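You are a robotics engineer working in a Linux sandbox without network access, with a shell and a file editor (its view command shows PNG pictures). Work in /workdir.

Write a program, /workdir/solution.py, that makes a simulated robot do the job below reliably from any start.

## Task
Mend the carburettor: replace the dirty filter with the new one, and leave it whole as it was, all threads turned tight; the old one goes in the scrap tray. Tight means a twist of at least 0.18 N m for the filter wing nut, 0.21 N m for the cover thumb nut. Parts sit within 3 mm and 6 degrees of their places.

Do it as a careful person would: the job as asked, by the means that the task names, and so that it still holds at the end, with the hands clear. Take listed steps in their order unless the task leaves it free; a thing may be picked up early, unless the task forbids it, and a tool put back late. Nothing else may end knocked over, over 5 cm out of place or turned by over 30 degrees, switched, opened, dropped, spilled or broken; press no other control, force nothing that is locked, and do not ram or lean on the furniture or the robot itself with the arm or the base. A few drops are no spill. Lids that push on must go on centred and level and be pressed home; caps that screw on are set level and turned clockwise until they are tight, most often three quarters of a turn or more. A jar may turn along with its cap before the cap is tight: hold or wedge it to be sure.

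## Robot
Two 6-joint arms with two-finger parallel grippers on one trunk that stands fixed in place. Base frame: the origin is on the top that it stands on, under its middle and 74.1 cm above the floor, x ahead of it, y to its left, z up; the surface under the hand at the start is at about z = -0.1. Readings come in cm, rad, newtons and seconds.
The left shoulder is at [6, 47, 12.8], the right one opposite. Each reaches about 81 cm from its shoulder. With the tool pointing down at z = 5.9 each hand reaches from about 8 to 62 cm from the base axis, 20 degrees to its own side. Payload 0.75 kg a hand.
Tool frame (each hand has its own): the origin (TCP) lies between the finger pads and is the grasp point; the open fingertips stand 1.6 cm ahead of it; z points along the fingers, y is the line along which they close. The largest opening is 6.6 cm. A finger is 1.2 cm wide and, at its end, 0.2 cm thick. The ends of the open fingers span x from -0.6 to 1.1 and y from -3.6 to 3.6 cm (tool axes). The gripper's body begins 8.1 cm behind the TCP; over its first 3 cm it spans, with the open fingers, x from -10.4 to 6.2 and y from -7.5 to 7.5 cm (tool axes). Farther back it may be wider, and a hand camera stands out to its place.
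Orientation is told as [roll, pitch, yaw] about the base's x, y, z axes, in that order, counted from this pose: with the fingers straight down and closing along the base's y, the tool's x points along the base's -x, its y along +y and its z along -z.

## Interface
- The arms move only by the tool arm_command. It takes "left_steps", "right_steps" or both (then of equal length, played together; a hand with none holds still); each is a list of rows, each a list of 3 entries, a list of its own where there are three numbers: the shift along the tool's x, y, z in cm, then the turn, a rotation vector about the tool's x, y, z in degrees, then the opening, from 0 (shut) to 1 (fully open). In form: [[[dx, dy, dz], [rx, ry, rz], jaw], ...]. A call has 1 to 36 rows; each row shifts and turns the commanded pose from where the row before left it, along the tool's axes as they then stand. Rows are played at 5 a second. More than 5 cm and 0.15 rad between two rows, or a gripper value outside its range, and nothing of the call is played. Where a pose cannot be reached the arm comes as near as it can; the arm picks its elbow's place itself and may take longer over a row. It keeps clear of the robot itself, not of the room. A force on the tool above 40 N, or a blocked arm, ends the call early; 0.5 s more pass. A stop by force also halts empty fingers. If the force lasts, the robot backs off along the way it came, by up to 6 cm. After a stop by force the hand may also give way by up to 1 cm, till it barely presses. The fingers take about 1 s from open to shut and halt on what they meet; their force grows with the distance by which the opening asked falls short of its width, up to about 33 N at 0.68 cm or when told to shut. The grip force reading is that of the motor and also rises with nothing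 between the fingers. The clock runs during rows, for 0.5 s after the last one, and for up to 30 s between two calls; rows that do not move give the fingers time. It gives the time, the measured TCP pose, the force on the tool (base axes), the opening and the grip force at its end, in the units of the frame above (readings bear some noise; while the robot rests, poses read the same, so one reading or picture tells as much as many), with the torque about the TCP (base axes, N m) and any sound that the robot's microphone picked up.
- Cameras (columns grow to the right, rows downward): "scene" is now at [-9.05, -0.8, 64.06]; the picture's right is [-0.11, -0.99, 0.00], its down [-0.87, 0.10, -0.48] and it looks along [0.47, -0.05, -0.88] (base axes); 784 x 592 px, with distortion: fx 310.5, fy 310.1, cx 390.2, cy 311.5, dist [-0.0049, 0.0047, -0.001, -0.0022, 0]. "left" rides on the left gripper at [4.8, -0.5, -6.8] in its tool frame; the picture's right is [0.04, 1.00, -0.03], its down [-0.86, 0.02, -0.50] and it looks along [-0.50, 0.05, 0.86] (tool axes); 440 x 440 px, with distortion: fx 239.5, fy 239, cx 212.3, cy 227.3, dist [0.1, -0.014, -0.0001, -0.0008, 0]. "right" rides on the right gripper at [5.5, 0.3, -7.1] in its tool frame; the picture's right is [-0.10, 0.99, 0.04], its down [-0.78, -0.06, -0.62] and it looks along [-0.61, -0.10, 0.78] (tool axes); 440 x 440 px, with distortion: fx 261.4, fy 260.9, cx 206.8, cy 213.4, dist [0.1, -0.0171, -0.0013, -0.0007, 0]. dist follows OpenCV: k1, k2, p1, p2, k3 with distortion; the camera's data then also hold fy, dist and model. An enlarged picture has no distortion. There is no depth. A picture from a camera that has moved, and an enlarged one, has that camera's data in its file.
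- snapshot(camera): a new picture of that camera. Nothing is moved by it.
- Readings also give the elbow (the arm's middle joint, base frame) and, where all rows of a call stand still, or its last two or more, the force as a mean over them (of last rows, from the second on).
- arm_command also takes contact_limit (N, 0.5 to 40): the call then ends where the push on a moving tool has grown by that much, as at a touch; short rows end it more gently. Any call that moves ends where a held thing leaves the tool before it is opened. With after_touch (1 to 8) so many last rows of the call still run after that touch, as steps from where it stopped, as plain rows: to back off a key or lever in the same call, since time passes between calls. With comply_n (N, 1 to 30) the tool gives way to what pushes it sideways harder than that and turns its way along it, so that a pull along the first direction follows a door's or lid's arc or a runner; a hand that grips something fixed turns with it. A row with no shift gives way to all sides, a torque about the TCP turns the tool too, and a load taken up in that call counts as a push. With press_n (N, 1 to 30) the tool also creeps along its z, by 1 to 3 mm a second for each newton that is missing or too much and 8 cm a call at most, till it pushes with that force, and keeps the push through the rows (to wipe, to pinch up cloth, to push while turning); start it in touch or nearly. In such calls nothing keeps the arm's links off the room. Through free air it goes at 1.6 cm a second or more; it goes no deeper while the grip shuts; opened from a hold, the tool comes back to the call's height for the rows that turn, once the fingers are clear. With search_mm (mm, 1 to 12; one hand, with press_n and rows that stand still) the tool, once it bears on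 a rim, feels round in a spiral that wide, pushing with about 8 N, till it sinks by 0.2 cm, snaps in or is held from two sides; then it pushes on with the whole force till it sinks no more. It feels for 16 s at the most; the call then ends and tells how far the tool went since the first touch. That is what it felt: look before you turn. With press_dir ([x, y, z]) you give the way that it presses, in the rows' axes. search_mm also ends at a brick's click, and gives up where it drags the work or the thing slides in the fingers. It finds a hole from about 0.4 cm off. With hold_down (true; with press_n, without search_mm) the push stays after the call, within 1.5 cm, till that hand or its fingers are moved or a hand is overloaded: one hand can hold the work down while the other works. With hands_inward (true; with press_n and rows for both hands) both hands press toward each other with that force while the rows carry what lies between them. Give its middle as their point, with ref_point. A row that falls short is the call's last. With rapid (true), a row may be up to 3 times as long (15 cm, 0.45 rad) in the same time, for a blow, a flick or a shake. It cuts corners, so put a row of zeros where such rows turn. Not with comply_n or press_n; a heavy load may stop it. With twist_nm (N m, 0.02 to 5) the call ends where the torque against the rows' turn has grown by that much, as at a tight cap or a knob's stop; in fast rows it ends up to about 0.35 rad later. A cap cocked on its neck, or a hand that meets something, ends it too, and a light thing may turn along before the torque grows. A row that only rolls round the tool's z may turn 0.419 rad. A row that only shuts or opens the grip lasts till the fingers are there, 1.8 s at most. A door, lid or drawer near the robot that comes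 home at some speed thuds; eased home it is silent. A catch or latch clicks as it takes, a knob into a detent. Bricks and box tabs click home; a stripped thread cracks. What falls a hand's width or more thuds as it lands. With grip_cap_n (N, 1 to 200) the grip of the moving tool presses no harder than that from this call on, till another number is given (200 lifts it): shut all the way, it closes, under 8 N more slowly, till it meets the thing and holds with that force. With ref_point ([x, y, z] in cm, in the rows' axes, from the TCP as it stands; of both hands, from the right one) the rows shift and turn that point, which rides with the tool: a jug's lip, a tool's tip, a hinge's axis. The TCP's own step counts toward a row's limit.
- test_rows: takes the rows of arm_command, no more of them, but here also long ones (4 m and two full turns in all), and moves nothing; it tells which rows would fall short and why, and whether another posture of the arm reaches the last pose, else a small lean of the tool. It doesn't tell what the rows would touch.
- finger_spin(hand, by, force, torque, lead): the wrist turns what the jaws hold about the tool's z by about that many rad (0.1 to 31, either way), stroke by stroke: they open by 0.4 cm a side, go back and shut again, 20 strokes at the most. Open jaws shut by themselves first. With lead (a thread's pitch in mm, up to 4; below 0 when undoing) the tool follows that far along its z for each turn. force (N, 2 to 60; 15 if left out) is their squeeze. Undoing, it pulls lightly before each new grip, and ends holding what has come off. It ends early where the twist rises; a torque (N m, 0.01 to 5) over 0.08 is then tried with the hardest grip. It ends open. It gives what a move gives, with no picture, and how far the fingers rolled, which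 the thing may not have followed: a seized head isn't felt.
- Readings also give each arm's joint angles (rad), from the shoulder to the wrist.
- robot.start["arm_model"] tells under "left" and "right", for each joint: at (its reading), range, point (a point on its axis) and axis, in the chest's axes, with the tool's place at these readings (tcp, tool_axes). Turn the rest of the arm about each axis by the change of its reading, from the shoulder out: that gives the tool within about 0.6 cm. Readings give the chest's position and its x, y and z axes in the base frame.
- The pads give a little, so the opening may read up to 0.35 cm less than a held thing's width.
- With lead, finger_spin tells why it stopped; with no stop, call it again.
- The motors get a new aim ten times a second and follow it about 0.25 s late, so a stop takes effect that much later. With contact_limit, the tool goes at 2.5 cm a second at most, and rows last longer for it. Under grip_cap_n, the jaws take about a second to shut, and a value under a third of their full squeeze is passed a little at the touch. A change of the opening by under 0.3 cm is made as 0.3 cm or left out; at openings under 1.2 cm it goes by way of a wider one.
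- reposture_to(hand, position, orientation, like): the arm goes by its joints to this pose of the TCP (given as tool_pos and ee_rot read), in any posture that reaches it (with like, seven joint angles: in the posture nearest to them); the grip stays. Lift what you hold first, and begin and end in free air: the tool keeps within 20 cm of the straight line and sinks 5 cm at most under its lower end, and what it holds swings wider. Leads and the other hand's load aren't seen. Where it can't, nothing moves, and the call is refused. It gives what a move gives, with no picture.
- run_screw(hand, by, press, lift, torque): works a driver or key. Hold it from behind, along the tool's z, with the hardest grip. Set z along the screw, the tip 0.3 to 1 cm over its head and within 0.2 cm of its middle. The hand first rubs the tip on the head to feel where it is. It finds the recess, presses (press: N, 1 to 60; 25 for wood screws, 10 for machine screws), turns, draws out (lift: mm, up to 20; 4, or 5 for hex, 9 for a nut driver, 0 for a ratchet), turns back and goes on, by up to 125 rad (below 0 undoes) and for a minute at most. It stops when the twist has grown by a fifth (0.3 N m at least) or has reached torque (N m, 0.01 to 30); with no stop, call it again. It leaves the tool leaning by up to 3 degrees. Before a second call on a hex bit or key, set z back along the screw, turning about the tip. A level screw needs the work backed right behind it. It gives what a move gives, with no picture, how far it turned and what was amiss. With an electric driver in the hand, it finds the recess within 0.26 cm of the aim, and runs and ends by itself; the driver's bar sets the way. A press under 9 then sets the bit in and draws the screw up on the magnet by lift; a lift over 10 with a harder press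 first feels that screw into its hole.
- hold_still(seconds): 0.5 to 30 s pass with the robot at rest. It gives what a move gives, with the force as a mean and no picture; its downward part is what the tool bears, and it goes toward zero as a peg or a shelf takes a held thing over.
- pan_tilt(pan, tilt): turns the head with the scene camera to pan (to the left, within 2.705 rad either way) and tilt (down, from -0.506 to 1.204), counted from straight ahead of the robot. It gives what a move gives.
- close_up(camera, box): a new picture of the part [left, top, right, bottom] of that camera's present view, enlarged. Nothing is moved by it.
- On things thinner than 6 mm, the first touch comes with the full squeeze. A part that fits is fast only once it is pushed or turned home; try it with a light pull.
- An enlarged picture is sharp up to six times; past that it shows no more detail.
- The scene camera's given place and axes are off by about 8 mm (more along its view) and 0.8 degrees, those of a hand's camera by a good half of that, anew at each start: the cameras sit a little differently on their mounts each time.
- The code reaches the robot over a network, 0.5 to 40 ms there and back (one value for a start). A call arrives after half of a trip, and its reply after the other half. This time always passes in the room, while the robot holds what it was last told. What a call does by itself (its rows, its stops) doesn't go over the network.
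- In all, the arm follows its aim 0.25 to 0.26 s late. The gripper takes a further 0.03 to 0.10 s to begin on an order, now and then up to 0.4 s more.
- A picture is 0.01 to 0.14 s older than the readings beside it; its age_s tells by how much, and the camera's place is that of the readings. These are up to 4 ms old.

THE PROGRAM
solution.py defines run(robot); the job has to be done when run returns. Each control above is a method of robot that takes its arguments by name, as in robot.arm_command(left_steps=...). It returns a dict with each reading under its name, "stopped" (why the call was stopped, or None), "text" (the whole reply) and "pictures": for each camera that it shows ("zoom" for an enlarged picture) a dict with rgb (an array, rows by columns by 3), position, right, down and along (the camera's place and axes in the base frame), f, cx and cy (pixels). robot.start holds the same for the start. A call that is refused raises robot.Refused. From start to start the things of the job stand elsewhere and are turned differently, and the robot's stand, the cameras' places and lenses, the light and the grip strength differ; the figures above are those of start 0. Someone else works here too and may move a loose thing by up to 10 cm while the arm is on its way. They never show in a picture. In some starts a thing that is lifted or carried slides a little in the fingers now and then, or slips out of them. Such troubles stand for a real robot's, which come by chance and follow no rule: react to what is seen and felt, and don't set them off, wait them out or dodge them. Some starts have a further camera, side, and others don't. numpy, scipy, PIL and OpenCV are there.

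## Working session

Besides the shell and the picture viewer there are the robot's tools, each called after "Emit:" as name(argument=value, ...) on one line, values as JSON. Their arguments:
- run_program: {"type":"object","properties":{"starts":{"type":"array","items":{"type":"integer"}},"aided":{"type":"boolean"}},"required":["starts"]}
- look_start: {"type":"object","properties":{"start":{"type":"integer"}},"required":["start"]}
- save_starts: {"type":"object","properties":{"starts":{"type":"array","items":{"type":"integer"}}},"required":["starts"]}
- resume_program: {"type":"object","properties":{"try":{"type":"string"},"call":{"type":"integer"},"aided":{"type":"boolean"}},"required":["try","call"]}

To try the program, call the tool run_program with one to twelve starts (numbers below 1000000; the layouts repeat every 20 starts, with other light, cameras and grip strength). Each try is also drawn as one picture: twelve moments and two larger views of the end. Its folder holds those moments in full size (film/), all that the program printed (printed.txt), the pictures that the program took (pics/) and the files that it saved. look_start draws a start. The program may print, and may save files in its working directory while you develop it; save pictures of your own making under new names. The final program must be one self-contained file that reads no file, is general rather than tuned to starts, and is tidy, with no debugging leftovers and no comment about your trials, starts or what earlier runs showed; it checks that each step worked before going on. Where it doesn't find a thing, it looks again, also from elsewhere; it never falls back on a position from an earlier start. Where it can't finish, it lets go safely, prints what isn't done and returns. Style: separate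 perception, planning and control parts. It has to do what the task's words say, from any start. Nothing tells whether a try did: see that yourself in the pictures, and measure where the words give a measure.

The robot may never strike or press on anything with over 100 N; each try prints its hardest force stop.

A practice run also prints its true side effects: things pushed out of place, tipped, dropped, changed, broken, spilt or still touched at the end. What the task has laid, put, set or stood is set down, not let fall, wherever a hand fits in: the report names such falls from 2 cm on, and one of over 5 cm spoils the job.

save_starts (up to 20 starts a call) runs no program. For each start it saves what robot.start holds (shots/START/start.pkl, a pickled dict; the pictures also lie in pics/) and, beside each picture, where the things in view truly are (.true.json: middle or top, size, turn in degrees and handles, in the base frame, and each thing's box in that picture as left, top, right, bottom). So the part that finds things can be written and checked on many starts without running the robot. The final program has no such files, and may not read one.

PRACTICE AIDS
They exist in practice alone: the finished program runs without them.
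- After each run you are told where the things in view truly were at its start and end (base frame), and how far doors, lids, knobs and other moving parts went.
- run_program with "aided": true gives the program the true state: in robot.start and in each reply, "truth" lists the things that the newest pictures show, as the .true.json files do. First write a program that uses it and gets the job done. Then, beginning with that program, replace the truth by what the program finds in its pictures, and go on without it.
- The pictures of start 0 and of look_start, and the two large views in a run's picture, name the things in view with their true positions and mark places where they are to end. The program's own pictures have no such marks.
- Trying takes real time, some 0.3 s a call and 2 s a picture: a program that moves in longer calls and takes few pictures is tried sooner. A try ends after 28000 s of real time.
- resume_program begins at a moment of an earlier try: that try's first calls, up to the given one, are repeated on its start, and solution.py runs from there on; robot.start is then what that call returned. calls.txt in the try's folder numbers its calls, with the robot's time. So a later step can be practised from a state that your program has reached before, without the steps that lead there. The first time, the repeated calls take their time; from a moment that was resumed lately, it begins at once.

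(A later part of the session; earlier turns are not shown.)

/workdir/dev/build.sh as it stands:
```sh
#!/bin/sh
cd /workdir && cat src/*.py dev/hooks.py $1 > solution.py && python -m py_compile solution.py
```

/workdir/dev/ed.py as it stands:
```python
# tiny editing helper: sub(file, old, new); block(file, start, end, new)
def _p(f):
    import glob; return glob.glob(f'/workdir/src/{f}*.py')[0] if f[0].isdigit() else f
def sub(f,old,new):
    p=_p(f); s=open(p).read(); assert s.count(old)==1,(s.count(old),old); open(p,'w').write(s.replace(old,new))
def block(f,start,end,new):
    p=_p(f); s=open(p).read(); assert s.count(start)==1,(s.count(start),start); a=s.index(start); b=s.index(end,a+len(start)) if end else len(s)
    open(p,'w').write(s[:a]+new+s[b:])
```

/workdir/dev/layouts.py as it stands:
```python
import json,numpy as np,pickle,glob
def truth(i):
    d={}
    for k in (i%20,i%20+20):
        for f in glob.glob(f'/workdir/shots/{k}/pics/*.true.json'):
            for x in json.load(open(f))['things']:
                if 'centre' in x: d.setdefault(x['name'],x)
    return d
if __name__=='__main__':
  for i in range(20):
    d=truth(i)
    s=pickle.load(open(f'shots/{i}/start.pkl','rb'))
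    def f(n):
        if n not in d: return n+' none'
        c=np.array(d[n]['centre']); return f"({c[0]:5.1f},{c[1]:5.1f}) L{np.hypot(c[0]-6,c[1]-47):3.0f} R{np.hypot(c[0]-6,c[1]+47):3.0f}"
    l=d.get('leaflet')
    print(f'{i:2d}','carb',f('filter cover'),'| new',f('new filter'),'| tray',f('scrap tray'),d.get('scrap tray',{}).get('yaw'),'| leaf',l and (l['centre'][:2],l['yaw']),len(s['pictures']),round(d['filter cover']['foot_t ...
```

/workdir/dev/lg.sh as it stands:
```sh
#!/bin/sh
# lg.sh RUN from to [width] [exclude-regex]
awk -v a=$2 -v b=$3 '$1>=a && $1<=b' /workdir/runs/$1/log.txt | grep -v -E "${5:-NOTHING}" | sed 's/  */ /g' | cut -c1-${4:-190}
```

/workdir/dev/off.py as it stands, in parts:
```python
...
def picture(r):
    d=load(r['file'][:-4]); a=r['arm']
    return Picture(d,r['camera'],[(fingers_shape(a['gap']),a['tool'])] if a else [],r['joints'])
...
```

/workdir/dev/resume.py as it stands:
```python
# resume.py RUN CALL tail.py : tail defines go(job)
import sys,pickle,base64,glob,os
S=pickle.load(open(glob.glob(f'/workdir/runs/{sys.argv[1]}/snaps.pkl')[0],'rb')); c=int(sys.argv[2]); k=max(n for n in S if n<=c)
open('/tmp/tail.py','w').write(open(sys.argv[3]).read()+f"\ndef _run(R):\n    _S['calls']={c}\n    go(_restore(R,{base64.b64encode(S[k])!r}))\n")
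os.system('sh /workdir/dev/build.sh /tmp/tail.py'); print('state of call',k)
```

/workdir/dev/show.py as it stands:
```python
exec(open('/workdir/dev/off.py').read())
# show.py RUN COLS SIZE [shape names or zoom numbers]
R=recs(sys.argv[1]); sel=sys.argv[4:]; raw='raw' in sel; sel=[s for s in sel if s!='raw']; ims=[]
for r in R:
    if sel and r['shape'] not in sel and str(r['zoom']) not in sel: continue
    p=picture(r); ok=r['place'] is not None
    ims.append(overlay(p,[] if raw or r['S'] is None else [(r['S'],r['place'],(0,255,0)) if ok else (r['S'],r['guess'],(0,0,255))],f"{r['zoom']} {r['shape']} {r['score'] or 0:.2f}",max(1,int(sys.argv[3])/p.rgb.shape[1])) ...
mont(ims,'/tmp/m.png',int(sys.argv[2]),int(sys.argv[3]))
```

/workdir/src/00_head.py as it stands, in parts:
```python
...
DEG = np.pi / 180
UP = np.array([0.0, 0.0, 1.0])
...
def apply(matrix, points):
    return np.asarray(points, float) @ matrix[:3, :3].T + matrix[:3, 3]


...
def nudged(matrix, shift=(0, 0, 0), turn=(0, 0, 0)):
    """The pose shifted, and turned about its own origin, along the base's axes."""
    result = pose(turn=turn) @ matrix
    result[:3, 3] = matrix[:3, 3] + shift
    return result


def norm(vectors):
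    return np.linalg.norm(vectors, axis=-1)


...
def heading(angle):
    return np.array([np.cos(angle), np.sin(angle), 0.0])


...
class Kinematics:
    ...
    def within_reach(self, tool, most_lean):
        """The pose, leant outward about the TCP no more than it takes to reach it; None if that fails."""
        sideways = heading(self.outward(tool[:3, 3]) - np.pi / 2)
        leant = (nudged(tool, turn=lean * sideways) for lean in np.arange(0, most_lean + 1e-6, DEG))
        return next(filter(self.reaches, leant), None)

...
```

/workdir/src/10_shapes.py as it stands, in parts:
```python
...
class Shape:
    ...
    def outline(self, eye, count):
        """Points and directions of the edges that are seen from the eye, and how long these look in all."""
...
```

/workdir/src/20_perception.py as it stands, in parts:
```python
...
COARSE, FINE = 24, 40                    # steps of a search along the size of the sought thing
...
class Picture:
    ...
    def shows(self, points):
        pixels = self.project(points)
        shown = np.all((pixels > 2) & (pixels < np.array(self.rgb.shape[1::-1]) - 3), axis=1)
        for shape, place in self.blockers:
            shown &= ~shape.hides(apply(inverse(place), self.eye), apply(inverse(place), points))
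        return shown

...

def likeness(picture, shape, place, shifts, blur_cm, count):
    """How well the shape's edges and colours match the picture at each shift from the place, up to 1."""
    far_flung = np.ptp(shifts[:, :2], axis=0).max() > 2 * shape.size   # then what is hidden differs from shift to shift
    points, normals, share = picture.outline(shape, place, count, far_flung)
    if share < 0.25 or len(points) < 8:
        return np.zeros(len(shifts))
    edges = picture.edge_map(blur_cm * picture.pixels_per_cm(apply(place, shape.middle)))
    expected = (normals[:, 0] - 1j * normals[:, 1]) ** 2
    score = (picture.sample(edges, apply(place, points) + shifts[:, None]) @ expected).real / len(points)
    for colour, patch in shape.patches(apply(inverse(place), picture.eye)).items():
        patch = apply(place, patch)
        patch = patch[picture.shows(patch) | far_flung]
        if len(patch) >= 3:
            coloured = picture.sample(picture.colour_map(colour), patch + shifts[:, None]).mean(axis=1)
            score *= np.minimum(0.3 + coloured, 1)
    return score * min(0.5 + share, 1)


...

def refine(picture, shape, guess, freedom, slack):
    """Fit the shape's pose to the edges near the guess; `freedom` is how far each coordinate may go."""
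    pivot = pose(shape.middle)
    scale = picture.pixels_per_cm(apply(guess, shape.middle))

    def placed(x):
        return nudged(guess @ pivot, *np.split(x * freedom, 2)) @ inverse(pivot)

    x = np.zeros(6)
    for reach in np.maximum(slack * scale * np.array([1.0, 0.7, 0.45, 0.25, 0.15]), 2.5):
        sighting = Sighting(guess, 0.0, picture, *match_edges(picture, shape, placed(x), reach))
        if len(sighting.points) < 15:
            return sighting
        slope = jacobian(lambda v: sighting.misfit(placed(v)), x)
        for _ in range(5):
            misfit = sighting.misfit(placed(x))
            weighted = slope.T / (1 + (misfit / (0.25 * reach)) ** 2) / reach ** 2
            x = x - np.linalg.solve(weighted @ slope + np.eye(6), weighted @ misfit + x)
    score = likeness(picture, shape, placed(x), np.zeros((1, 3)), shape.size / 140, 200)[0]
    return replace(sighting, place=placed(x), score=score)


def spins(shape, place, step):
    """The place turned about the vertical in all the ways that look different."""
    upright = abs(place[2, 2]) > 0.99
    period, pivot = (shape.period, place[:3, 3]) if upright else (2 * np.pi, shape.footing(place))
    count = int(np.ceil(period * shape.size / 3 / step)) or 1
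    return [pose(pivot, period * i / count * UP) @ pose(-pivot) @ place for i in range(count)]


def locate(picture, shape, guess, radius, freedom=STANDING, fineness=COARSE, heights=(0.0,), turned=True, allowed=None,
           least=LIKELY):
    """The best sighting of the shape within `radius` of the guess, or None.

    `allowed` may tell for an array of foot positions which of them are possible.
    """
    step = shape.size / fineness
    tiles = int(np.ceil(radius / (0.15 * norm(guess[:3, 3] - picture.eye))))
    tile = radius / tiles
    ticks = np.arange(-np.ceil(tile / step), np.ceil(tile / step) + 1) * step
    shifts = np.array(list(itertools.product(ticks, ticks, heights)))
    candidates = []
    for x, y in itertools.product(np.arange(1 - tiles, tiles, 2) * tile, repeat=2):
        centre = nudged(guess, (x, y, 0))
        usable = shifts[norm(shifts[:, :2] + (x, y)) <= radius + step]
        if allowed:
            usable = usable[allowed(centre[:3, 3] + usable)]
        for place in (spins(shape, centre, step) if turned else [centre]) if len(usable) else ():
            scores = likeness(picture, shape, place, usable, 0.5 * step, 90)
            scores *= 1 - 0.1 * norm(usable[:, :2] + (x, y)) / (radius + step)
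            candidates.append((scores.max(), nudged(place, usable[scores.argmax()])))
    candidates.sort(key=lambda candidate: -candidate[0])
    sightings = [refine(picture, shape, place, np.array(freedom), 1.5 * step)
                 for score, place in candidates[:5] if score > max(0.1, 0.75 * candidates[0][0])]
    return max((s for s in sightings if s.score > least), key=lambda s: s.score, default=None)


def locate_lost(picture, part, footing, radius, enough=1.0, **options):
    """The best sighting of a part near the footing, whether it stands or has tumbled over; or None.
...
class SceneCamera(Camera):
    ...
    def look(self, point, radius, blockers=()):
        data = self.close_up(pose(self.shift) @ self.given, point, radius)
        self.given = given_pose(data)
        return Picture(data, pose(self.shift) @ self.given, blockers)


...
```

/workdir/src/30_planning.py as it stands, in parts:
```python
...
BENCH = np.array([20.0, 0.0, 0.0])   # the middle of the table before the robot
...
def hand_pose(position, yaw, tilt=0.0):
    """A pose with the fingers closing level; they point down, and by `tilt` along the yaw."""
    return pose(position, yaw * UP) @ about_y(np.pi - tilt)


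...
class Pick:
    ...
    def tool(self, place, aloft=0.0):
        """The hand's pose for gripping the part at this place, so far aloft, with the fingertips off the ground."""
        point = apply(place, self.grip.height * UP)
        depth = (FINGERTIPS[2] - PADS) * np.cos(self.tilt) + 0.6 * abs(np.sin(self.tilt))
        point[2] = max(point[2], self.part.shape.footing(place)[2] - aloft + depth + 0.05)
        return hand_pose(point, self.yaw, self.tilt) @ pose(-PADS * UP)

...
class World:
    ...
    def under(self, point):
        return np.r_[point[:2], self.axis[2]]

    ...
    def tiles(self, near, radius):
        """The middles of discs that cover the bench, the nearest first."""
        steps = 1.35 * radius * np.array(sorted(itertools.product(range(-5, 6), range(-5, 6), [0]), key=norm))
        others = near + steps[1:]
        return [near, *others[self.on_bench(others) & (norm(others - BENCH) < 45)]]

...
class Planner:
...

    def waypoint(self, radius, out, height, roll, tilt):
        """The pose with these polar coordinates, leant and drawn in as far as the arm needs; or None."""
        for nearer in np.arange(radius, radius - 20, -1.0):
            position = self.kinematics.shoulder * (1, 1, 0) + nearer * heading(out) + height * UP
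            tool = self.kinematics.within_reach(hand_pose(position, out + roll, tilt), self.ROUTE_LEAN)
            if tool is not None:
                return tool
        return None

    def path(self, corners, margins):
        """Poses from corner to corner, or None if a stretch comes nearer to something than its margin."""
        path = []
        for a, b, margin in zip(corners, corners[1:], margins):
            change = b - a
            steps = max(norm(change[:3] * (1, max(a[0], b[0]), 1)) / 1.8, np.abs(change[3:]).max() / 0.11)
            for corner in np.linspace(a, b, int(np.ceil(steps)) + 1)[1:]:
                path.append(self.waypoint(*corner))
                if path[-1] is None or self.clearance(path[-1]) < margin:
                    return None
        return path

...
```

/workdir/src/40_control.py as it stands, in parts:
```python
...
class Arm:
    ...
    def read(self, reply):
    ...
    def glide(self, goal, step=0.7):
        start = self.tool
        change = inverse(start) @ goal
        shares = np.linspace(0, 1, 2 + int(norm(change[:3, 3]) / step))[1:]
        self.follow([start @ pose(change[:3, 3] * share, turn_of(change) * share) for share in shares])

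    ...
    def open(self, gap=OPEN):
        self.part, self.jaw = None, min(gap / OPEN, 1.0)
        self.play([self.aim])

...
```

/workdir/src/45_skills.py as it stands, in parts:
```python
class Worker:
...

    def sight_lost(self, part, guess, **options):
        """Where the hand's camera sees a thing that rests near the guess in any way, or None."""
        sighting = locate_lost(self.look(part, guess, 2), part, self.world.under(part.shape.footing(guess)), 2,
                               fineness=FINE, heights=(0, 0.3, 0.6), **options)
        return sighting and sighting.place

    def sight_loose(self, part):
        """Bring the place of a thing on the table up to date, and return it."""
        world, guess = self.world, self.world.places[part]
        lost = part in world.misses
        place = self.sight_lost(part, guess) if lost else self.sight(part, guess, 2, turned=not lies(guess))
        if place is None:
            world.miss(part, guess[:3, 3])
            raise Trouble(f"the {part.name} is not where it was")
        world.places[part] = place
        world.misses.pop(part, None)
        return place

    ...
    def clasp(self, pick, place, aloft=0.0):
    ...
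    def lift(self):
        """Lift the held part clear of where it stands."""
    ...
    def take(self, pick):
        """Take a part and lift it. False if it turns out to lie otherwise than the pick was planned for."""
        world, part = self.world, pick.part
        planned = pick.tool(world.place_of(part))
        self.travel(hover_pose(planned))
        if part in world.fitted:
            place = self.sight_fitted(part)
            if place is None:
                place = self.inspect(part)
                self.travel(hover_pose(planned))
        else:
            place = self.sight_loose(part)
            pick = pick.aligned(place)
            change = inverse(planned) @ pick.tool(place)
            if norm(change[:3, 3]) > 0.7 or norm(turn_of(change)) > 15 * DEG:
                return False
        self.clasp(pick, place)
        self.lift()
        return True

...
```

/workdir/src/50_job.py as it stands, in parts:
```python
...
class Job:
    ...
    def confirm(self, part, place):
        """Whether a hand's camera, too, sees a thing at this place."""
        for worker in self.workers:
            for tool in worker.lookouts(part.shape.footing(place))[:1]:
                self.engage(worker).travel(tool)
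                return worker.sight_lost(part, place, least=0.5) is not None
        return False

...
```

```bash
cd /workdir && grep -n "locate.*\(THUMB\|WING\)" runs/036_start140/log.txt | cut -c1-170; python dev/show.py 036_start140 3 600 402 451 452 453
```

```text
3: 386  618   locate[0.2s] #386 THUMB_NUT 0.76 d [-0.02 0.02 -0.] [18.09 27.02 0.] yaw -14 lean [0.01 -0.] <T leafl [47.5, 7.2, 13.2] y-96 t0>
11: 400  637 locate[2.4s] #400 WING_NUT 0.74 d [-0.81 -0.42 -0.01] [26.1 32.61 -0.] yaw -56 lean [-0.01 -0.]
13: 402  637 locate[0.8s] #402 THUMB_NUT none
14: 402  637 locate[6.7s] #402 THUMB_NUT 0.77 d [-7.48 -8.5 -0.] [9.71 18.53 1.59] yaw 135 lean [-46.34 43.66]
20: 406  637 locate[2.1s] #406 WING_NUT 0.75 d [-0.81 -0.41 -0.01] [26.1 32.61 -0.01] yaw -56 lean [-0.01 -0.]
22: 408  637 locate[6.0s] #408 THUMB_NUT 0.67 d [-1.24 1.01 -0.] [8.47 19.54 1.59] yaw -44 lean [48.04 -41.96]
28: 412  637 locate[2.1s] #412 WING_NUT 0.74 d [-0.81 -0.42 -0.01] [26.1 32.61 -0.01] yaw -56 lean [-0.01 -0.]
30: 414  637 locate[5.7s] #414 THUMB_NUT 0.78 d [-0.07 -0.06 0.] [9.64 18.47 1.59] yaw 135 lean [-46.15 43.85]
36: 418  637 locate[2.2s] #418 WING_NUT 0.75 d [-0.81 -0.42 -0.01] [26.1 32.61 -0.] yaw -56 lean [-0.01 -0.]
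38: 420  637 locate[5.8s] #420 THUMB_NUT 0.66 d [-1.27 0.97 -0.] [8.44 19.49 1.59] yaw -44 lean [47.71 -42.29]
44: 424  637 locate[2.1s] #424 WING_NUT 0.75 d [-0.81 -0.42 -0.01] [26.1 32.61 -0.] yaw -56 lean [-0.01 -0.]
46: 426  637 locate[5.8s] #426 THUMB_NUT 0.66 d [-1.26 0.99 -0.] [8.45 19.51 1.59] yaw -44 lean [47.98 -42.02]
50: 428  693   locate[0.4s] #428 WING_NUT 0.77 d [-0.01 0.02 0.01] [26.9 33.04 0.01] yaw -57 lean [0.01 0.02]
59: 450  720 locate[6.1s] #450 THUMB_NUT 0.76 d [-0.18 -0.17 -0.] [9.53 18.35 1.59] yaw 134 lean [-45.73 44.27]
60: 451  720 locate[2.6s] #451 WING_NUT none
61: 451  720 locate[4.7s] #451 WING_NUT none
62: 451  720 locate[4.6s] #451 WING_NUT none
63: 451  720 locate[4.9s] #451 WING_NUT none
64: 452  720 locate[2.3s] #452 WING_NUT none
65: 452  720 locate[4.2s] #452 WING_NUT none
66: 452  720 locate[4.0s] #452 WING_NUT none
67: 452  720 locate[4.3s] #452 WING_NUT none
68: 453  720 locate[2.7s] #453 WING_NUT 0.43 d [10.19 2.67 -0.] [28.08 12.29 0.] yaw 153 lean [-0.32 -0.15]
69: 453  720 locate[4.7s] #453 WING_NUT 0.80 d [2.18 -11.4 -0.] [19.22 -1.78 0.8] yaw 174 lean [6.37 83.63]
76: 458  720 locate[5.9s] #458 THUMB_NUT 0.64 d [-1.29 0.95 -0.] [8.42 19.48 1.59] yaw -44 lean [47.83 -42.17]
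77: 459  720 locate[4.1s] #459 WING_NUT 0.79 d [0.04 -0.01 -0.] [19.25 -1.8 0.8] yaw 173 lean [6.78 83.22]
84: 464  720 locate[5.9s] #464 THUMB_NUT 0.77 d [-0.19 -0.19 -0.] [9.52 18.34 1.59] yaw 134 lean [-45.68 44.32]
85: 465  720 locate[4.2s] #465 WING_NUT 0.79 d [0.04 -0.01 -0.] [19.25 -1.8 0.8] yaw 173 lean [6.76 83.23]
92: 470  720 locate[6.2s] #470 THUMB_NUT 0.76 d [-0.23 -0.23 -0.] [9.48 18.3 1.59] yaw 135 lean [-45.94 44.05]
93: 471  720 locate[4.1s] #471 WING_NUT 0.79 d [0.03 -0.01 -0.] [19.25 -1.8 0.8] yaw 173 lean [6.88 83.11]
100: 476  720 locate[6.1s] #476 THUMB_NUT 0.78 d [-0.13 -0.12 -0.] [9.58 18.41 1.59] yaw 135 lean [-45.87 44.13]
101: 477  720 locate[4.1s] #477 WING_NUT 0.79 d [0.04 -0.01 -0.] [19.25 -1.8 0.8] yaw 173 lean [6.84 83.16]
```

View /tmp/m.png

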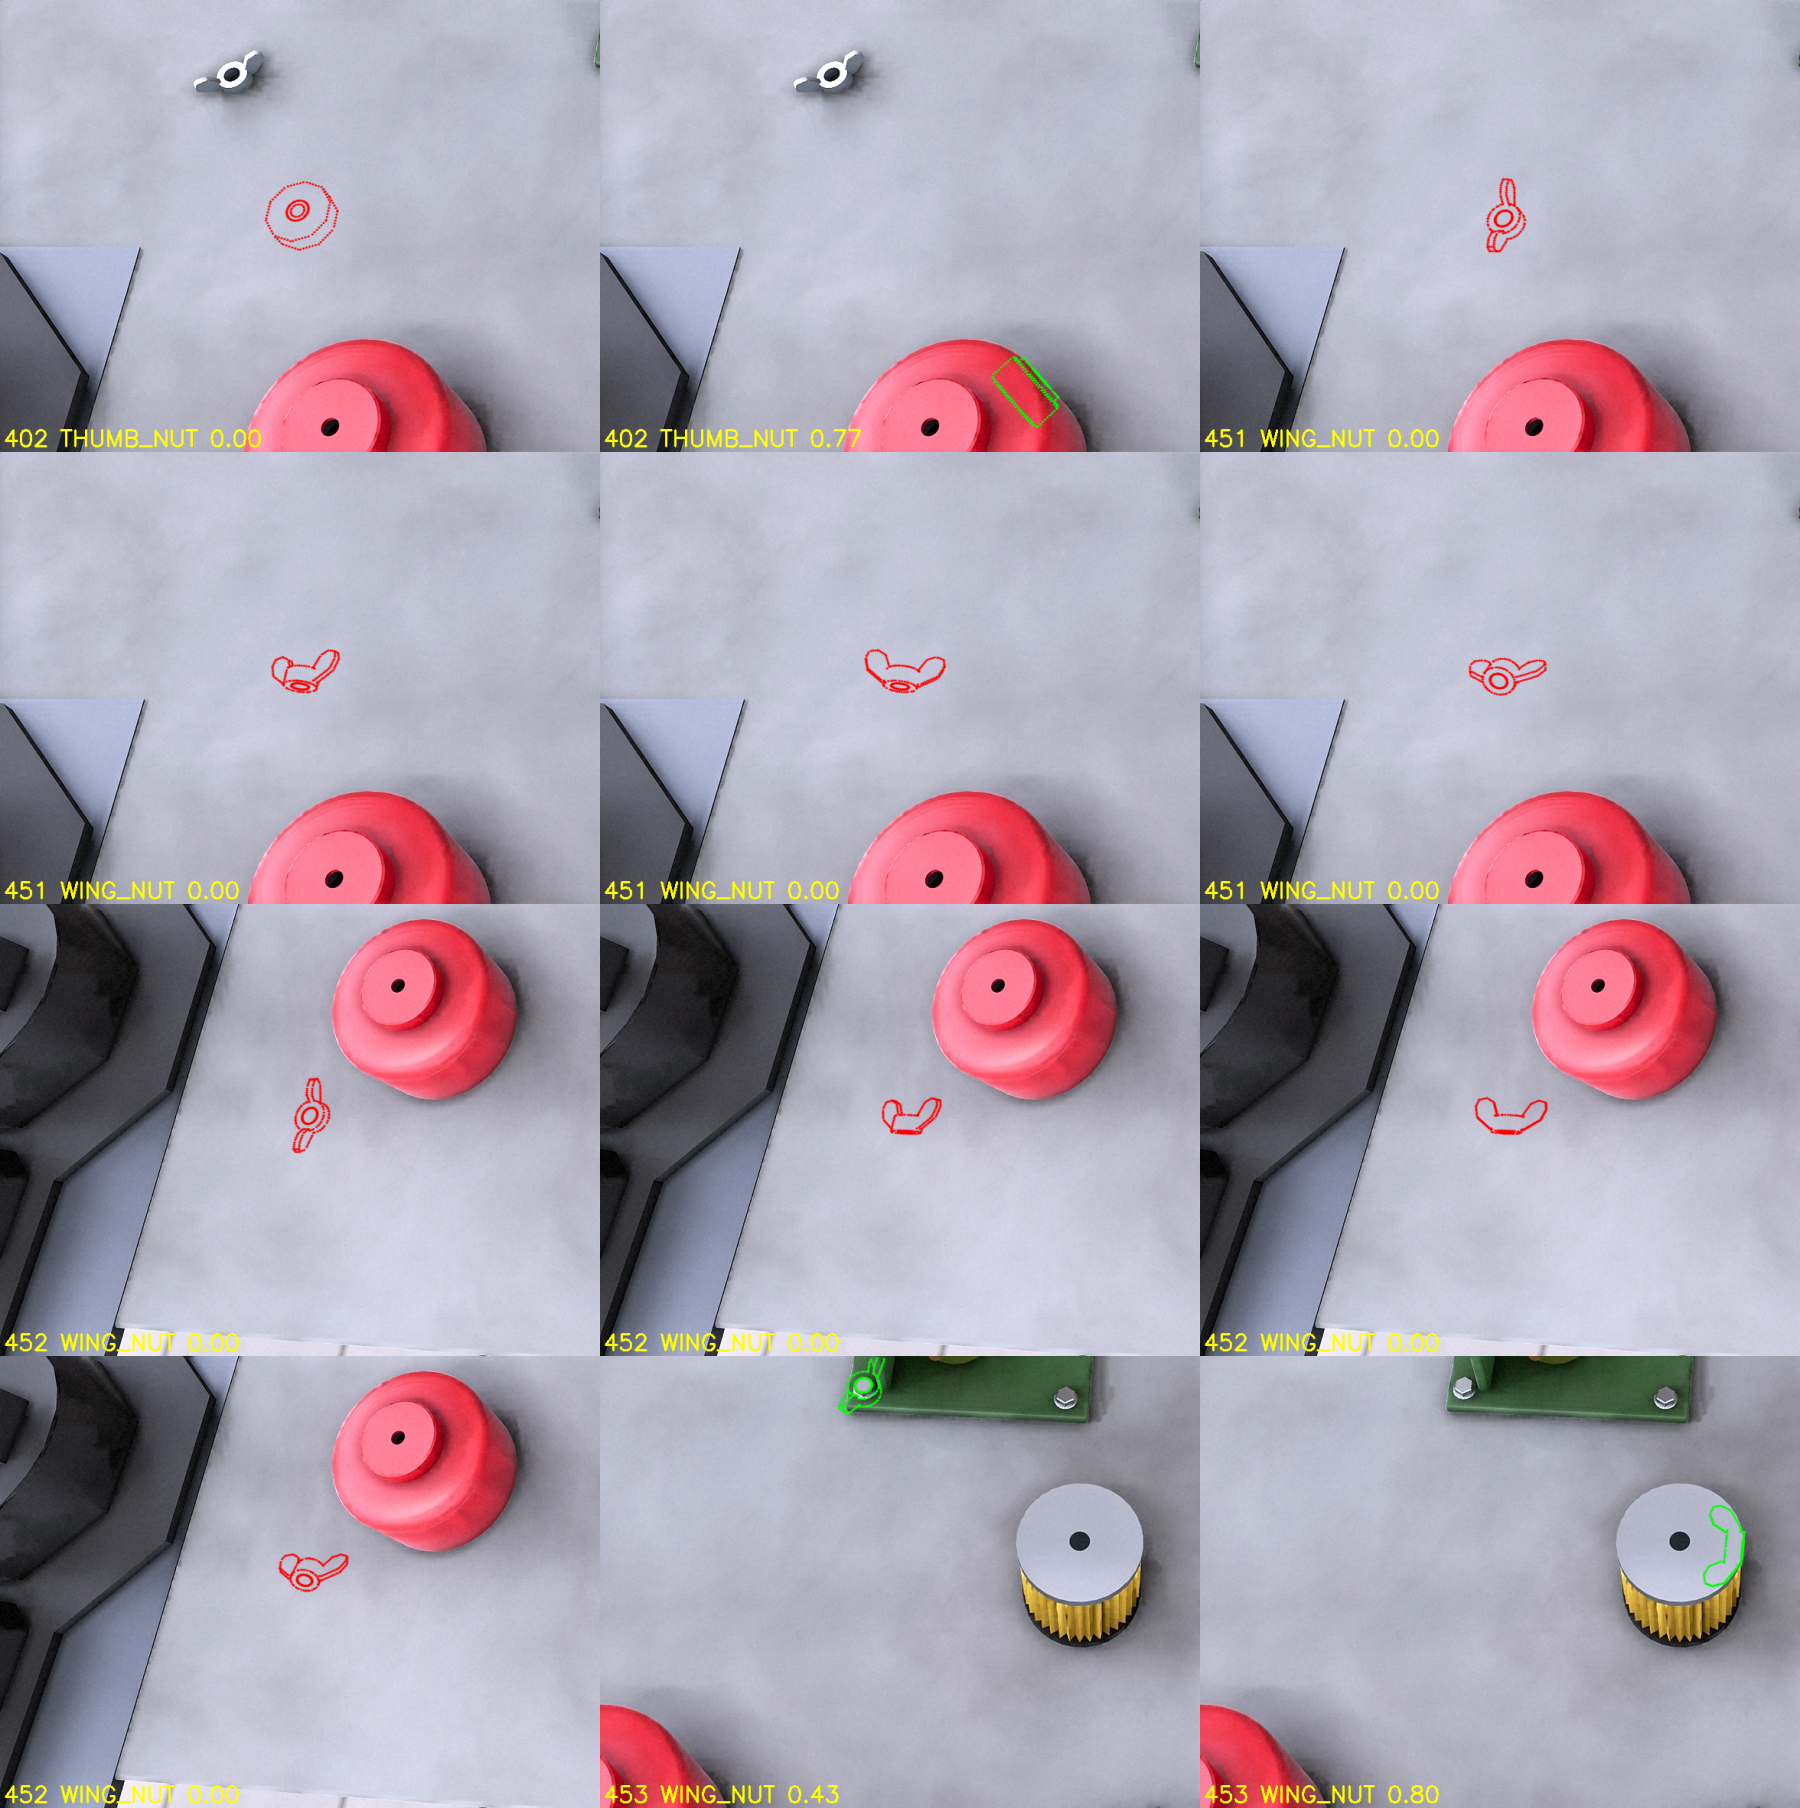

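```bash
cd /workdir && cat > /tmp/e.py <<'E'
exec(open('/workdir/dev/ed.py').read())
sub('20','''    far_flung = np.ptp(shifts[:, :2], axis=0).max() > 2 * shape.size   # then what is hidden differs from shift to shift
    points, normals, share = picture.outline(shape, place, count, far_flung)
''','''    points, normals, share = picture.outline(shape, place, count, whole)
''')
sub('20','| far_flung]','| whole]')
sub('20','''def likeness(picture, shape, place, shifts, blur_cm, count):
    """How well the shape's edges and colours match the picture at each shift from the place, up to 1."""
''','''def likeness(picture, shape, place, shifts, blur_cm, count, whole):
    """How well the shape's edges and colours match the picture at each shift from the place, up to 1.

    With `whole` no allowance is made for what is hidden.
    """
''')
sub('20','''        if len(sighting.points) < 15:
            return sighting
''','''        if len(sighting.points) < 15:
            return sighting
''')
sub('20','def refine(picture, shape, guess, freedom, slack):','def refine(picture, shape, guess, freedom, slack, whole):')
sub('20','shape.size / 140, 200)[0]','shape.size / 140, 200, whole)[0]')
sub('20','''    `allowed` may tell for an array of foot positions which of them are possible.
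    """
    step = shape.size / fineness
''','''    `allowed` may tell for an array of foot positions which of them are possible.
    A search that is wider than the thing takes it only where it shows well.
    """
    step, wide = shape.size / fineness, radius > shape.size
''')
sub('20','''        for place in (spins(''','''        if wide:
            usable = usable[picture.shows(apply(centre, shape.middle) + usable)]
        for place in (spins(''')
sub('20','usable, 0.5 * step, 90)','usable, 0.5 * step, 90, wide)')
sub('20','np.array(freedom), 1.5 * step)','np.array(freedom), 1.5 * step, wide)')
E
python /tmp/e.py && timeout 500 python dev/t_scene.py 2>&1 | tail -22 | awk '{print}' | sed 's/\[[^]]*\]//g' | cut -c1-200; (echo "SEED=1; TILT=(25,50); PARTS=[THUMB_NUT]*4+[WING_NUT]*4"; cat dev/drops.py) > /tmp/t1.py; python dev/resume.py 033_start140 383 /tmp/t1.py
```

```text
0 leaf 0.73  carb 0.73  scrap tray 0.86  1.00 new filter 0.77  1.00 13s
1 leaf 0.89  carb 0.74  scrap tray 0.87  1.00 new filter 0.63  1.00 14s
2 leaf 0.99  carb 0.75  scrap tray 0.87  1.00 new filter 0.61  1.00 44s
3 leaf 0.91  carb 0.71  scrap tray 0.87  1.00 new filter 0.81  1.00 14s
4 leaf 0.89  carb 0.79  scrap tray 0.87  1.00 new filter 0.78  1.00 15s
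5 leaf 0.98  carb 0.78  scrap tray 0.88  1.00 new filter 0.66  1.00 14s
6 leaf 0.82  carb 0.73  scrap tray 0.91  1.00 new filter 0.68  1.00 14s
7 leaf 0.99  carb 0.78  scrap tray 0.91  1.00 new filter 0.74  1.00 15s
8 leaf 0.92  carb 0.81  scrap tray 0.92  1.00 new filter 0.79  1.00 14s
9 leaf 0.98  carb 0.79  scrap tray 0.87  1.00 new filter 0.76  1.00 14s
10 leaf 0.98  carb 0.77  scrap tray 0.79  1.00 new filter none 44s
11 leaf 0.98  carb 0.76  scrap tray 0.87  1.00 new filter 0.72  1.00 14s
12 leaf 0.99  carb 0.76  scrap tray 0.89  1.00 new filter 0.85  1.00 12s
13 leaf 0.98  carb 0.79  scrap tray 0.89  1.00 new filter 0.70  1.00 14s
14 leaf 0.98  carb 0.77  scrap tray 0.87  1.00 new filter none 45s
15 leaf 0.89  carb 0.78  scrap tray 0.86  1.00 new filter 0.76  1.00 15s
16 leaf 0.99  carb 0.77  scrap tray 0.89  1.00 new filter 0.84  1.00 15s
17 leaf 0.91  carb 0.78  scrap tray 0.82  1.00 new filter 0.62  1.00 40s
18 leaf 0.93  carb 0.79  scrap tray 0.91  1.00 new filter 0.74  1.00 14s
19 leaf 0.98  carb 0.79  scrap tray 0.85  1.00 new filter 0.79  1.00 14s
state of call 382
```

Emit:
resume_program(try="033_start140", call=383, aided=true)

```text
start 140: the program ran to its end; ended at 1243 s after 229 calls; force stops 0; side effects: none; picture: runs/037_start140/film.png
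truly, at the start (base frame, cm): new filter middle [17.5, 2.0, 2.8], turned 49.0 degrees; filter cover middle [30.7, 7.7, 13.3], turned -93.0 degrees; cover thumb nut middle [30.7, 7.7, 18.8], turned 178.0 degrees; scrap tray top [23.3, -22.6, 0.3], turned -91.0 degrees; leaflet middle [47.5, 7.2, 13.2], turned -96.0 degrees; scrap tray middle [23.3, -22.6, 1.5], turned -91.0 degrees
truly, at the end (base frame, cm): new filter middle [17.5, 2.0, 2.8], turned 49.0 degrees; filter cover middle [5.7, 21.3, 4.5], turned -126.0 degrees; filter wing nut middle [16.9, 27.8, 0.8], turned 161.0 degrees; cover thumb nut middle [38.3, 47.1, 1.4], turned 17.0 degrees; dirty filter middle [23.4, -22.6, 3.2], turned -107.0 degrees; scrap tray top [23.4, -22.5, 0.3], turned -91.0 degrees; scrap tray middle [23.4, -22.5, 1.5], turned -91.0 degrees
thumb nut 392 ([38.3, 47.1, 1.4], 17.0, 90) seen ([-2.2, 4.6], 90) FAIL 82 end tilt 90 ['414:the thumb nut is not where it was', '439:the thumb nut is not where it was', '458:the thumb nut is not where it was', '474:the thumb nut is not where it was']
wing nut 494 ([18.0, 13.1, 0.8], 68.0, 0) seen ([17.9, 12.2], 0) OK 22 end tilt 0 []
wing nut 518 ([28.7, 15.5, 0.8], 132.0, 0) seen ([28.5, 14.5], 0) OK 43 end tilt 1 []
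wing nut 563 ([29.8, 30.3, 0.7], -172.0, 90) seen ([29.5, 29.3], 91) FAIL 38 end tilt 0 ['591:the wing nut slipped from the fingers', '595:no clear way for the arm', '598:no clear way for the arm', '601:no clear way for the arm']
peak 35 cpu 275 []
```

```bash
cd /workdir && grep "locate.*THUMB" runs/037_start140/log.txt | grep -v none | awk '$1<476' | cut -c1-150; sh dev/lg.sh 037_start140 563 602 190 'none\|TRAY\|FILTER\|COVER'
```

```text
 386  618   locate[0.2s] #386 THUMB_NUT 0.78 d [-0.03 0.02 -0.] [18.08 27.02 0.] yaw -15 lean [0.01 0.] <T leafl [47.5, 7.2, 13.2] y-96 t0>
 402  637 locate[6.1s] #402 THUMB_NUT 0.41 d [-5.75 -8.95 0.01] [11.44 18.04 1.6] yaw -41 lean [-48.22 41.78] v
 410  664 locate[4.4s] #410 THUMB_NUT 0.47 d [-1.53 -5.55 -0.] [-1.88 3.89 1.59] yaw 91 lean [-19.85 70.15]
 412  705   locate[1.9s] #412 THUMB_NUT 0.62 d [0.66 -1.82 0.32] [-2.29 2.83 1.91] yaw -27 lean [-61.39 28.58] v
 425  732  locate[6.2s] #425 THUMB_NUT 0.41 d [-5.77 -8.96 0.] [11.43 18.03 1.6] yaw -43 lean [-47.44 42.56] v
 433  760  locate[4.5s] #433 THUMB_NUT 0.43 d [-0.75 -5.25 -0.] [-1.1 4.19 1.59] yaw -151 lean [-19.58 70.42] v
 436  801    locate[1.7s] #436 THUMB_NUT 0.70 d [1.25 -1.73 0.31] [-0.92 3.21 1.91] yaw -64 lean [-25.67 64.31] v
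 450  831  locate[6.1s] #450 THUMB_NUT 0.40 d [-5.73 -8.89 0.01] [11.47 18.1 1.6] yaw 111 lean [-47.84 42.16]
 454  858  locate[5.1s] #454 THUMB_NUT 0.44 d [0.21 -5.15 0.01] [-0.14 21.84 1.6] yaw 156 lean [66.95 -23.05] v
 456  872    locate[2.0s] #456 THUMB_NUT 0.59 d [1.81 -1.16 -0.05] [1.6 20.37 1.54] yaw 13 lean [75.93 13.81]
 470  896  locate[4.7s] #470 THUMB_NUT 0.44 d [0.22 -5.17 -0.01] [-0.13 21.82 1.58] yaw -30 lean [67.57 -22.43]
 472  921    locate[2.1s] #472 THUMB_NUT 0.57 d [1.79 -1.13 0.26] [1.6 20.38 1.85] yaw 13 lean [77.01 12.81]
 563 1141 back_off <T wing [29.8, 30.3, 0.7] y-172 t90>
 568 1150 locate[0.6s] #568 TRAY 0.96 d [-0.19 0.05 -0.01] [23.4 -23.5 -0.02] yaw 89 lean [0.83 -0.94]
 569 1150 locate[0.2s] #569 NEW_FILTER 0.88 d [-0.02 -0.02 -0.] [17.44 1.13 -0.] yaw 1 lean [0.41 0.11]
 570 1150 locate[0.2s] #570 COVER 0.88 d [-0.36 -0.52 0.03] [5.64 20.49 0.03] yaw -32 lean [0.09 0.1]
 571 1150 locate[0.1s] #571 DIRTY_FILTER 0.82 d [-0.49 -0.22 0.01] [23.33 -23.51 0.46] yaw -13 lean [-0.01 0.]
 572 1150 locate[2.5s] #572 WING_NUT none
 572 1150 locate[4.3s] #572 WING_NUT 0.52 d [12.5 1.36 0.01] [29.62 28.47 0.81] yaw -173 lean [-6.55 83.42] v
 572 1150 locate[4.3s] #572 WING_NUT none
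 572 1150 locate[4.4s] #572 WING_NUT none
 572 1150 confirm wing nut [29.62 28.47 0.81] yaw -173 lean [-6.55 83.42] v
 573 1171 sight_lost wing nut [29.62 28.47 0.81] yaw -173 lean [-6.55 83.42] v
 574 1171 locate[1.0s] #574 WING_NUT none
 574 1171 locate[1.7s] #574 WING_NUT 0.77 d [1.7 -0.42 -0.01] [30.37 28.89 0.8] yaw -174 lean [-6.47 83.53]
 574 1171 locate[1.7s] #574 WING_NUT 0.55 d [1.54 -0.44 0.59] [30.22 28.87 1.39] yaw -173 lean [-7.32 82.68] v
 574 1171 locate[1.7s] #574 WING_NUT none
 574 1171 fetch wing nut Site[30.78 7.02 14.6] y0 (left)
 574 1171 take Pick(wing nut w3.65 y-83 t45)
 575 1184 sight_lost wing nut [29.62 28.47 0.81] yaw -173 lean [-6.55 83.42] v
 576 1184 locate[1.0s] #576 WING_NUT none
 576 1184 locate[2.0s] #576 WING_NUT 0.65 d [1.74 -0.47 -0.02] [30.42 28.84 0.78] yaw -174 lean [-6.42 83.53]
 576 1184 locate[2.0s] #576 WING_NUT 0.45 d [1.73 -0.41 0.01] [30.4 28.9 0.82] yaw -174 lean [-6.21 83.78]
 576 1184 locate[2.0s] #576 WING_NUT none
 576 1184 take Pick(wing nut w3.65 y-84 t45)
 578 1191 locate[0.0s] #578 WING_NUT 0.66 d [0.03 -0.02 0.] [30.45 28.82 0.78] yaw -174 lean [-6.38 83.57]
 579 1193 FORCE left [-5.5, 14.7, 22.6]
 580 1194 FORCE left [-13.7, 17.3, 27.5]
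 580 1194 . settle (1) | l [-0.5 23.27 1.14] y-83 t 45.3 F [-13.7 17.3 27.5] M 0.68 gap 6.42
 581 1197 . shut (1) | l [0.14 23.12 1.16] y-81 t 45.7 F [0.7 6.4 13.5] M -0.01 gap 3.48 <T wing [30.4, 30.3, 0.7] y174 t90>
 582 1199 set_down Site[18. 27. 0.] y-19 <T wing [30.4, 30.2, 3.7] y173 t90>
 584 1206 locate[0.1s] #584 WING_NUT 0.68 d [0.16 0.49 -0.15] [18.32 27.28 2.88] yaw -130 lean [0.76 4.22] HOLD [-0.67 -0.15 2.17] yaw -72 lean [43.28 4.28] v <T wing [17.9, 27.8, 3.7] y-128
 591 1212 STOP stopped in row 1 (left hand): the held thing left the tool; the commanded pose is now the measured one <T wing [17.5, 27.5, 1.0] y-128 t12>
 591 1212 !! lower Dropped the wing nut slipped from the fingers <T wing [17.2, 27.5, 0.8] y174 t0>
 591 1212 back_off
 595 1217 . anchor (1) | l [-10.26 18.88 5.49] y-19 t -43.0 F [-1.3 -0.6 -3.8] M 0.08 gap 6.58 <T wing [16.9, 27.8, 0.8] y161 t0>
 595 1217 !! travel Trouble no clear way for the arm
 595 1217 back_off
 598 1222 !! travel Trouble no clear way for the arm
 598 1222 back_off
 601 1227 !! travel Trouble no clear way for the arm
 601 1227 back_off
```

```bash
cd /workdir && cat dev/plays.py | head -20; python dev/plays.py 037_start140 577 592 | cut -c1-230; python dev/show.py 037_start140 3 500 578 584
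```

```text
exec(open('/workdir/dev/off.py').read())
P=pickle.load(open(glob.glob(f'/workdir/runs/{sys.argv[1]}/plays.pkl')[0],'rb'))
a,b=map(int,sys.argv[2:4]); last=None
np.set_printoptions(precision=1)
for c,n,aim,q,F,M,gap,known,tool,T,mom in P:
    if a<=c<=b and last: print(c,'daim',(aim-last[0])*1e3,'dq',(q-last[1])*1e3,'lead',(aim-q-Arm.sag(q))*1e3,'F',F,'p',np.round(apply(tool,(0,0,PADS)),2).tolist(),gap)
    last=aim,q
577 daim [ 17.9  24.8 -44.9  13.   15.5   4.4] dq [ 15.6  21.7 -28.6   8.7  15.6   1.1] lead [ 0.4  9.3 -3.8 -8.  -5.   6.9] F [-4.2 -1.5  0.8] p [30.11, 32.18, 5.13] 6.58
579 daim [-103.2  168.2   36.7 -208.8 -121.6  201.4] dq [ -88.   152.    27.9 -194.2 -122.5  186.4] lead [-14.8  25.9   3.1 -22.5  -4.1  21.9] F [-5.5 14.7 22.6] p [30.15, 30.29, 1.14] 6.6
580 daim [ -5.9   9.3  -0.9 -18.   -4.3   0. ] dq [  7.1   6.3   1.8 -18.8   6.   14.1] lead [-27.8  29.    0.3 -21.7 -14.4   7.8] F [-13.7  17.3  27.5] p [30.28, 30.3, 1.15] 6.42
581 daim [0. 0. 0. 0. 0. 0.] dq [ -4.1   8.1  -7.1 -31.6  -9.9   0.9] lead [-23.7  21.    7.4   9.9  -4.5   6.8] F [ 0.7  6.4 13.5] p [30.92, 30.14, 1.16] 3.48
582 daim [  18.7 -148.2  -37.9  113.    48.9 -190.2] dq [  -6.9 -118.4  -21.8  123.8   36.7 -174.6] lead [ 1.9 -9.1 -7.2 -1.   7.7 -8.8] F [-0.9 -0.8 -5.1] p [30.93, 30.06, 4.15] 3.48
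583 daim [ -647.7   320.1  -486.7   909.1   683.9 -2561.4] dq [ -654.6   303.   -488.    914.9   684.6 -2567. ] lead [ 8.8 13.1 -4.2 -6.7  7.  -3.2] F [-3.7  3.3  0.1] p [18.71, 27.3, 4.27] 3.48
585 daim [-52.2  29.3 -25.1  26.6   4.5 -81.7] dq [-36.3  28.5 -20.6  17.7   2.3 -74. ] lead [ -7.1  14.1  -8.7   2.1   9.2 -10.9] F [-2.4  4.6  0.7] p [18.52, 26.83, 3.75] 3.48
586 daim [  0.   11.8  15.4  -0.2 -17.6   3.9] dq [-0.5 11.5  1.7  0.2 -8.1 -3.3] lead [-6.6 14.4  4.8  1.7 -0.3 -3.8] F [ 1.7 -0.5  2.5] p [18.48, 26.86, 3.36] 3.48
587 daim [  0.   12.    8.2  -0.2 -14.5  13.8] dq [ -0.7  10.3  10.1   1.6 -16.2   0.2] lead [-5.9 16.   2.7 -0.1  1.4  9.9] F [ 1.6 -0.3  2.4] p [18.34, 27.04, 2.81] 3.48
588 daim [ -0.   12.1 -14.1  -3.3 -14.4   3.8] dq [ -1.   16.6  -4.9  -0.6 -11.4   7.7] lead [-4.9 11.7 -6.6 -2.8 -1.7  6. ] F [-2.   3.6  1.8] p [18.45, 26.88, 2.31] 3.48
589 daim [  0.7  12.3  19.6  -0.3 -14.3   3.8] dq [ -0.8   8.2   7.4   0.4 -15.2   2.8] lead [-3.4 15.8  5.5 -3.5 -0.8  7. ] F [ 1.1 -0.6  2.1] p [18.36, 26.97, 1.86] 3.48
590 daim [  4.5   5.  -10.4  -0.1  -5.7   1.5] dq [ 0.2 10.5  0.1 -2.1 -7.6  6.7] lead [ 0.9 10.3 -5.  -1.6  1.2  1.8] F [-2.7  3.4  2.6] p [18.34, 26.94, 1.52] 3.48
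591 daim [ 3.3  5.  -4.7 -0.2 -5.7 -8.3] dq [-0.2  7.5 -3.4  1.2 -8.9 -1.8] lead [ 4.4  7.9 -6.4 -2.9  4.4 -4.7] F [-1.4  0.4  0.2] p [18.48, 26.84, 1.24] 1.53
592 daim [-4.4 -7.9  6.4  2.9 -4.4  4.7] dq [ 1.1 -0.2 -0.6 -1.1  3.  -0.2] lead [-1.1  0.2  0.7  1.1 -3.   0.2] F [-1.   0.2  1. ] p [18.48, 26.85, 1.3] 0.26
```

View /tmp/m.png

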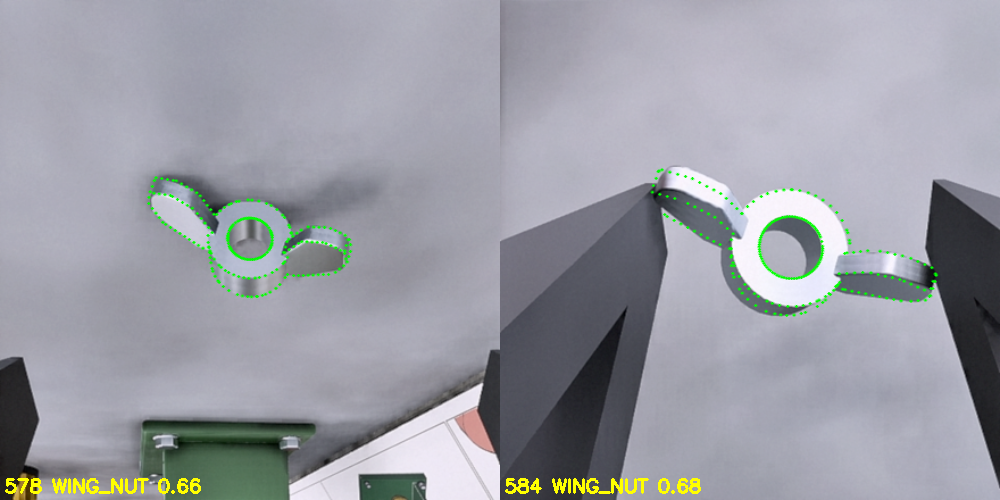

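```bash
cd /workdir && cat > /tmp/e.py <<'E'
exec(open('/workdir/dev/ed.py').read())
sub('30','''np.cos(self.tilt) + 0.6 * abs(np.sin(self.tilt))''','''np.cos(self.tilt) + max(np.sin(self.tilt) * np.array([-0.6, 0.8]))''')
block('30','    def waypoint(self','    def path(self','''    def waypoint(self, radius, out, height, roll, tilt):
        """The pose with these polar coordinates, leant, levelled and drawn in as far as the arm needs; or None."""
        tilts = np.linspace(tilt, 0, 1 + int(abs(tilt) / (5 * DEG)))
        for nearer, levelled in itertools.product(np.arange(radius, radius - 20, -1.0), tilts):
            position = self.kinematics.shoulder * (1, 1, 0) + nearer * heading(out) + height * UP
            tool = self.kinematics.within_reach(hand_pose(position, out + roll, levelled), self.ROUTE_LEAN)
            if tool is not None:
                return tool
        return None

''')
sub('30','(norm(others - BENCH) < 45)','(norm(others - BENCH) < 58)')
sub('45','''        self.clasp(pick, place)
        self.lift()
''','''        self.arm.glide(nudged(pick.tool(place), UP))
        self.clasp(pick, place)
        self.lift()
''')
block('45','    def sight_lost(self','    def sight_loose(self','''    def sight_lost(self, part, guess, radius, **options):
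        """Where the hand's camera sees a thing that rests near the guess in any way, or None."""
        footing = self.world.under(part.shape.footing(guess))
        sighting = locate_lost(self.look(part, guess, radius), part, footing, radius,
                               fineness=FINE, heights=(0, 0.3, 0.6), **options)
        return sighting and sighting.place

''')
sub('45','self.sight_lost(part, guess) if','self.sight_lost(part, guess, 2) if')
sub('50','worker.sight_lost(part, place, least=0.5)','worker.sight_lost(part, place, 4, least=0.5)')
E
python /tmp/e.py && (echo "SEED=2; TILT=(25,50); PARTS=[THUMB_NUT]*4+[WING_NUT]*4"; cat dev/drops.py) > /tmp/t1.py; python dev/resume.py 033_start140 383 /tmp/t1.py
```

```text
state of call 382
```

Emit:
resume_program(try="033_start140", call=383, aided=true)

```text
start 140: the program ran to its end; ended at 1012 s after 192 calls; force stops 0; side effects: af knob is still touched; picture: runs/038_start140/film.png
truly, at the start (base frame, cm): new filter middle [17.5, 2.0, 2.8], turned 49.0 degrees; filter cover middle [30.7, 7.7, 13.3], turned -93.0 degrees; cover thumb nut middle [30.7, 7.7, 18.8], turned 178.0 degrees; scrap tray top [23.3, -22.6, 0.3], turned -91.0 degrees; leaflet middle [47.5, 7.2, 13.2], turned -96.0 degrees; scrap tray middle [23.3, -22.6, 1.5], turned -91.0 degrees
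truly, at the end (base frame, cm): new filter middle [17.5, 1.9, 2.8], turned 48.0 degrees; filter cover middle [5.7, 21.3, 4.5], turned -126.0 degrees; filter wing nut middle [26.3, 33.6, 0.8], turned -56.0 degrees; cover thumb nut middle [29.4, 47.7, 29.6], turned 102.0 degrees; dirty filter middle [23.4, -22.6, 3.2], turned -107.0 degrees; scrap tray top [23.4, -22.5, 0.3], turned -91.0 degrees; scrap tray middle [23.4, -22.5, 1.5], turned -91.0 degrees
thumb nut 397 ([0.4, 13.4, 0.7], 131.0, 0) seen ([0.3, 12.6], 0) OK 33 end tilt 0 []
thumb nut 432 ([30.3, 23.5, 0.7], 116.0, 0) seen ([30.0, 22.5], 1) OK 28 end tilt 0 []
thumb nut 462 ([12.8, 17.9, 0.7], 57.0, 0) seen ([12.7, 17.0], 0) OK 41 end tilt 0 []
thumb nut 505 ([23.0, 8.2, 0.7], 53.0, 180) seen ([22.8, 7.3], 1) FAIL 42 end tilt 160 ['525:no clear way for the arm', '533:no free spot for the thumb nut', '540:no free spot for the thumb nut', '547:no free spot for the thumb nut']
CRASH Trouble('no free spot for the thumb nut') ['park:self.set_down(self.reach.parking(self.arm.part, self.arm.hold))', 'parking:raise Trouble(f"no free spot for the {part.name}")']
peak 24 cpu 146 ['525:no clear way for the arm', '533:no free spot for the thumb nut', '540:no free spot for the thumb nut', '547:no free spot for the thumb nut', '554:no free spot for the thumb nut', '561:no free spot for the thumb nut', '568:no free spot for the thumb nut', '575:no free spot for the thumb nut', '575:no free spot for the thumb nut']
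```

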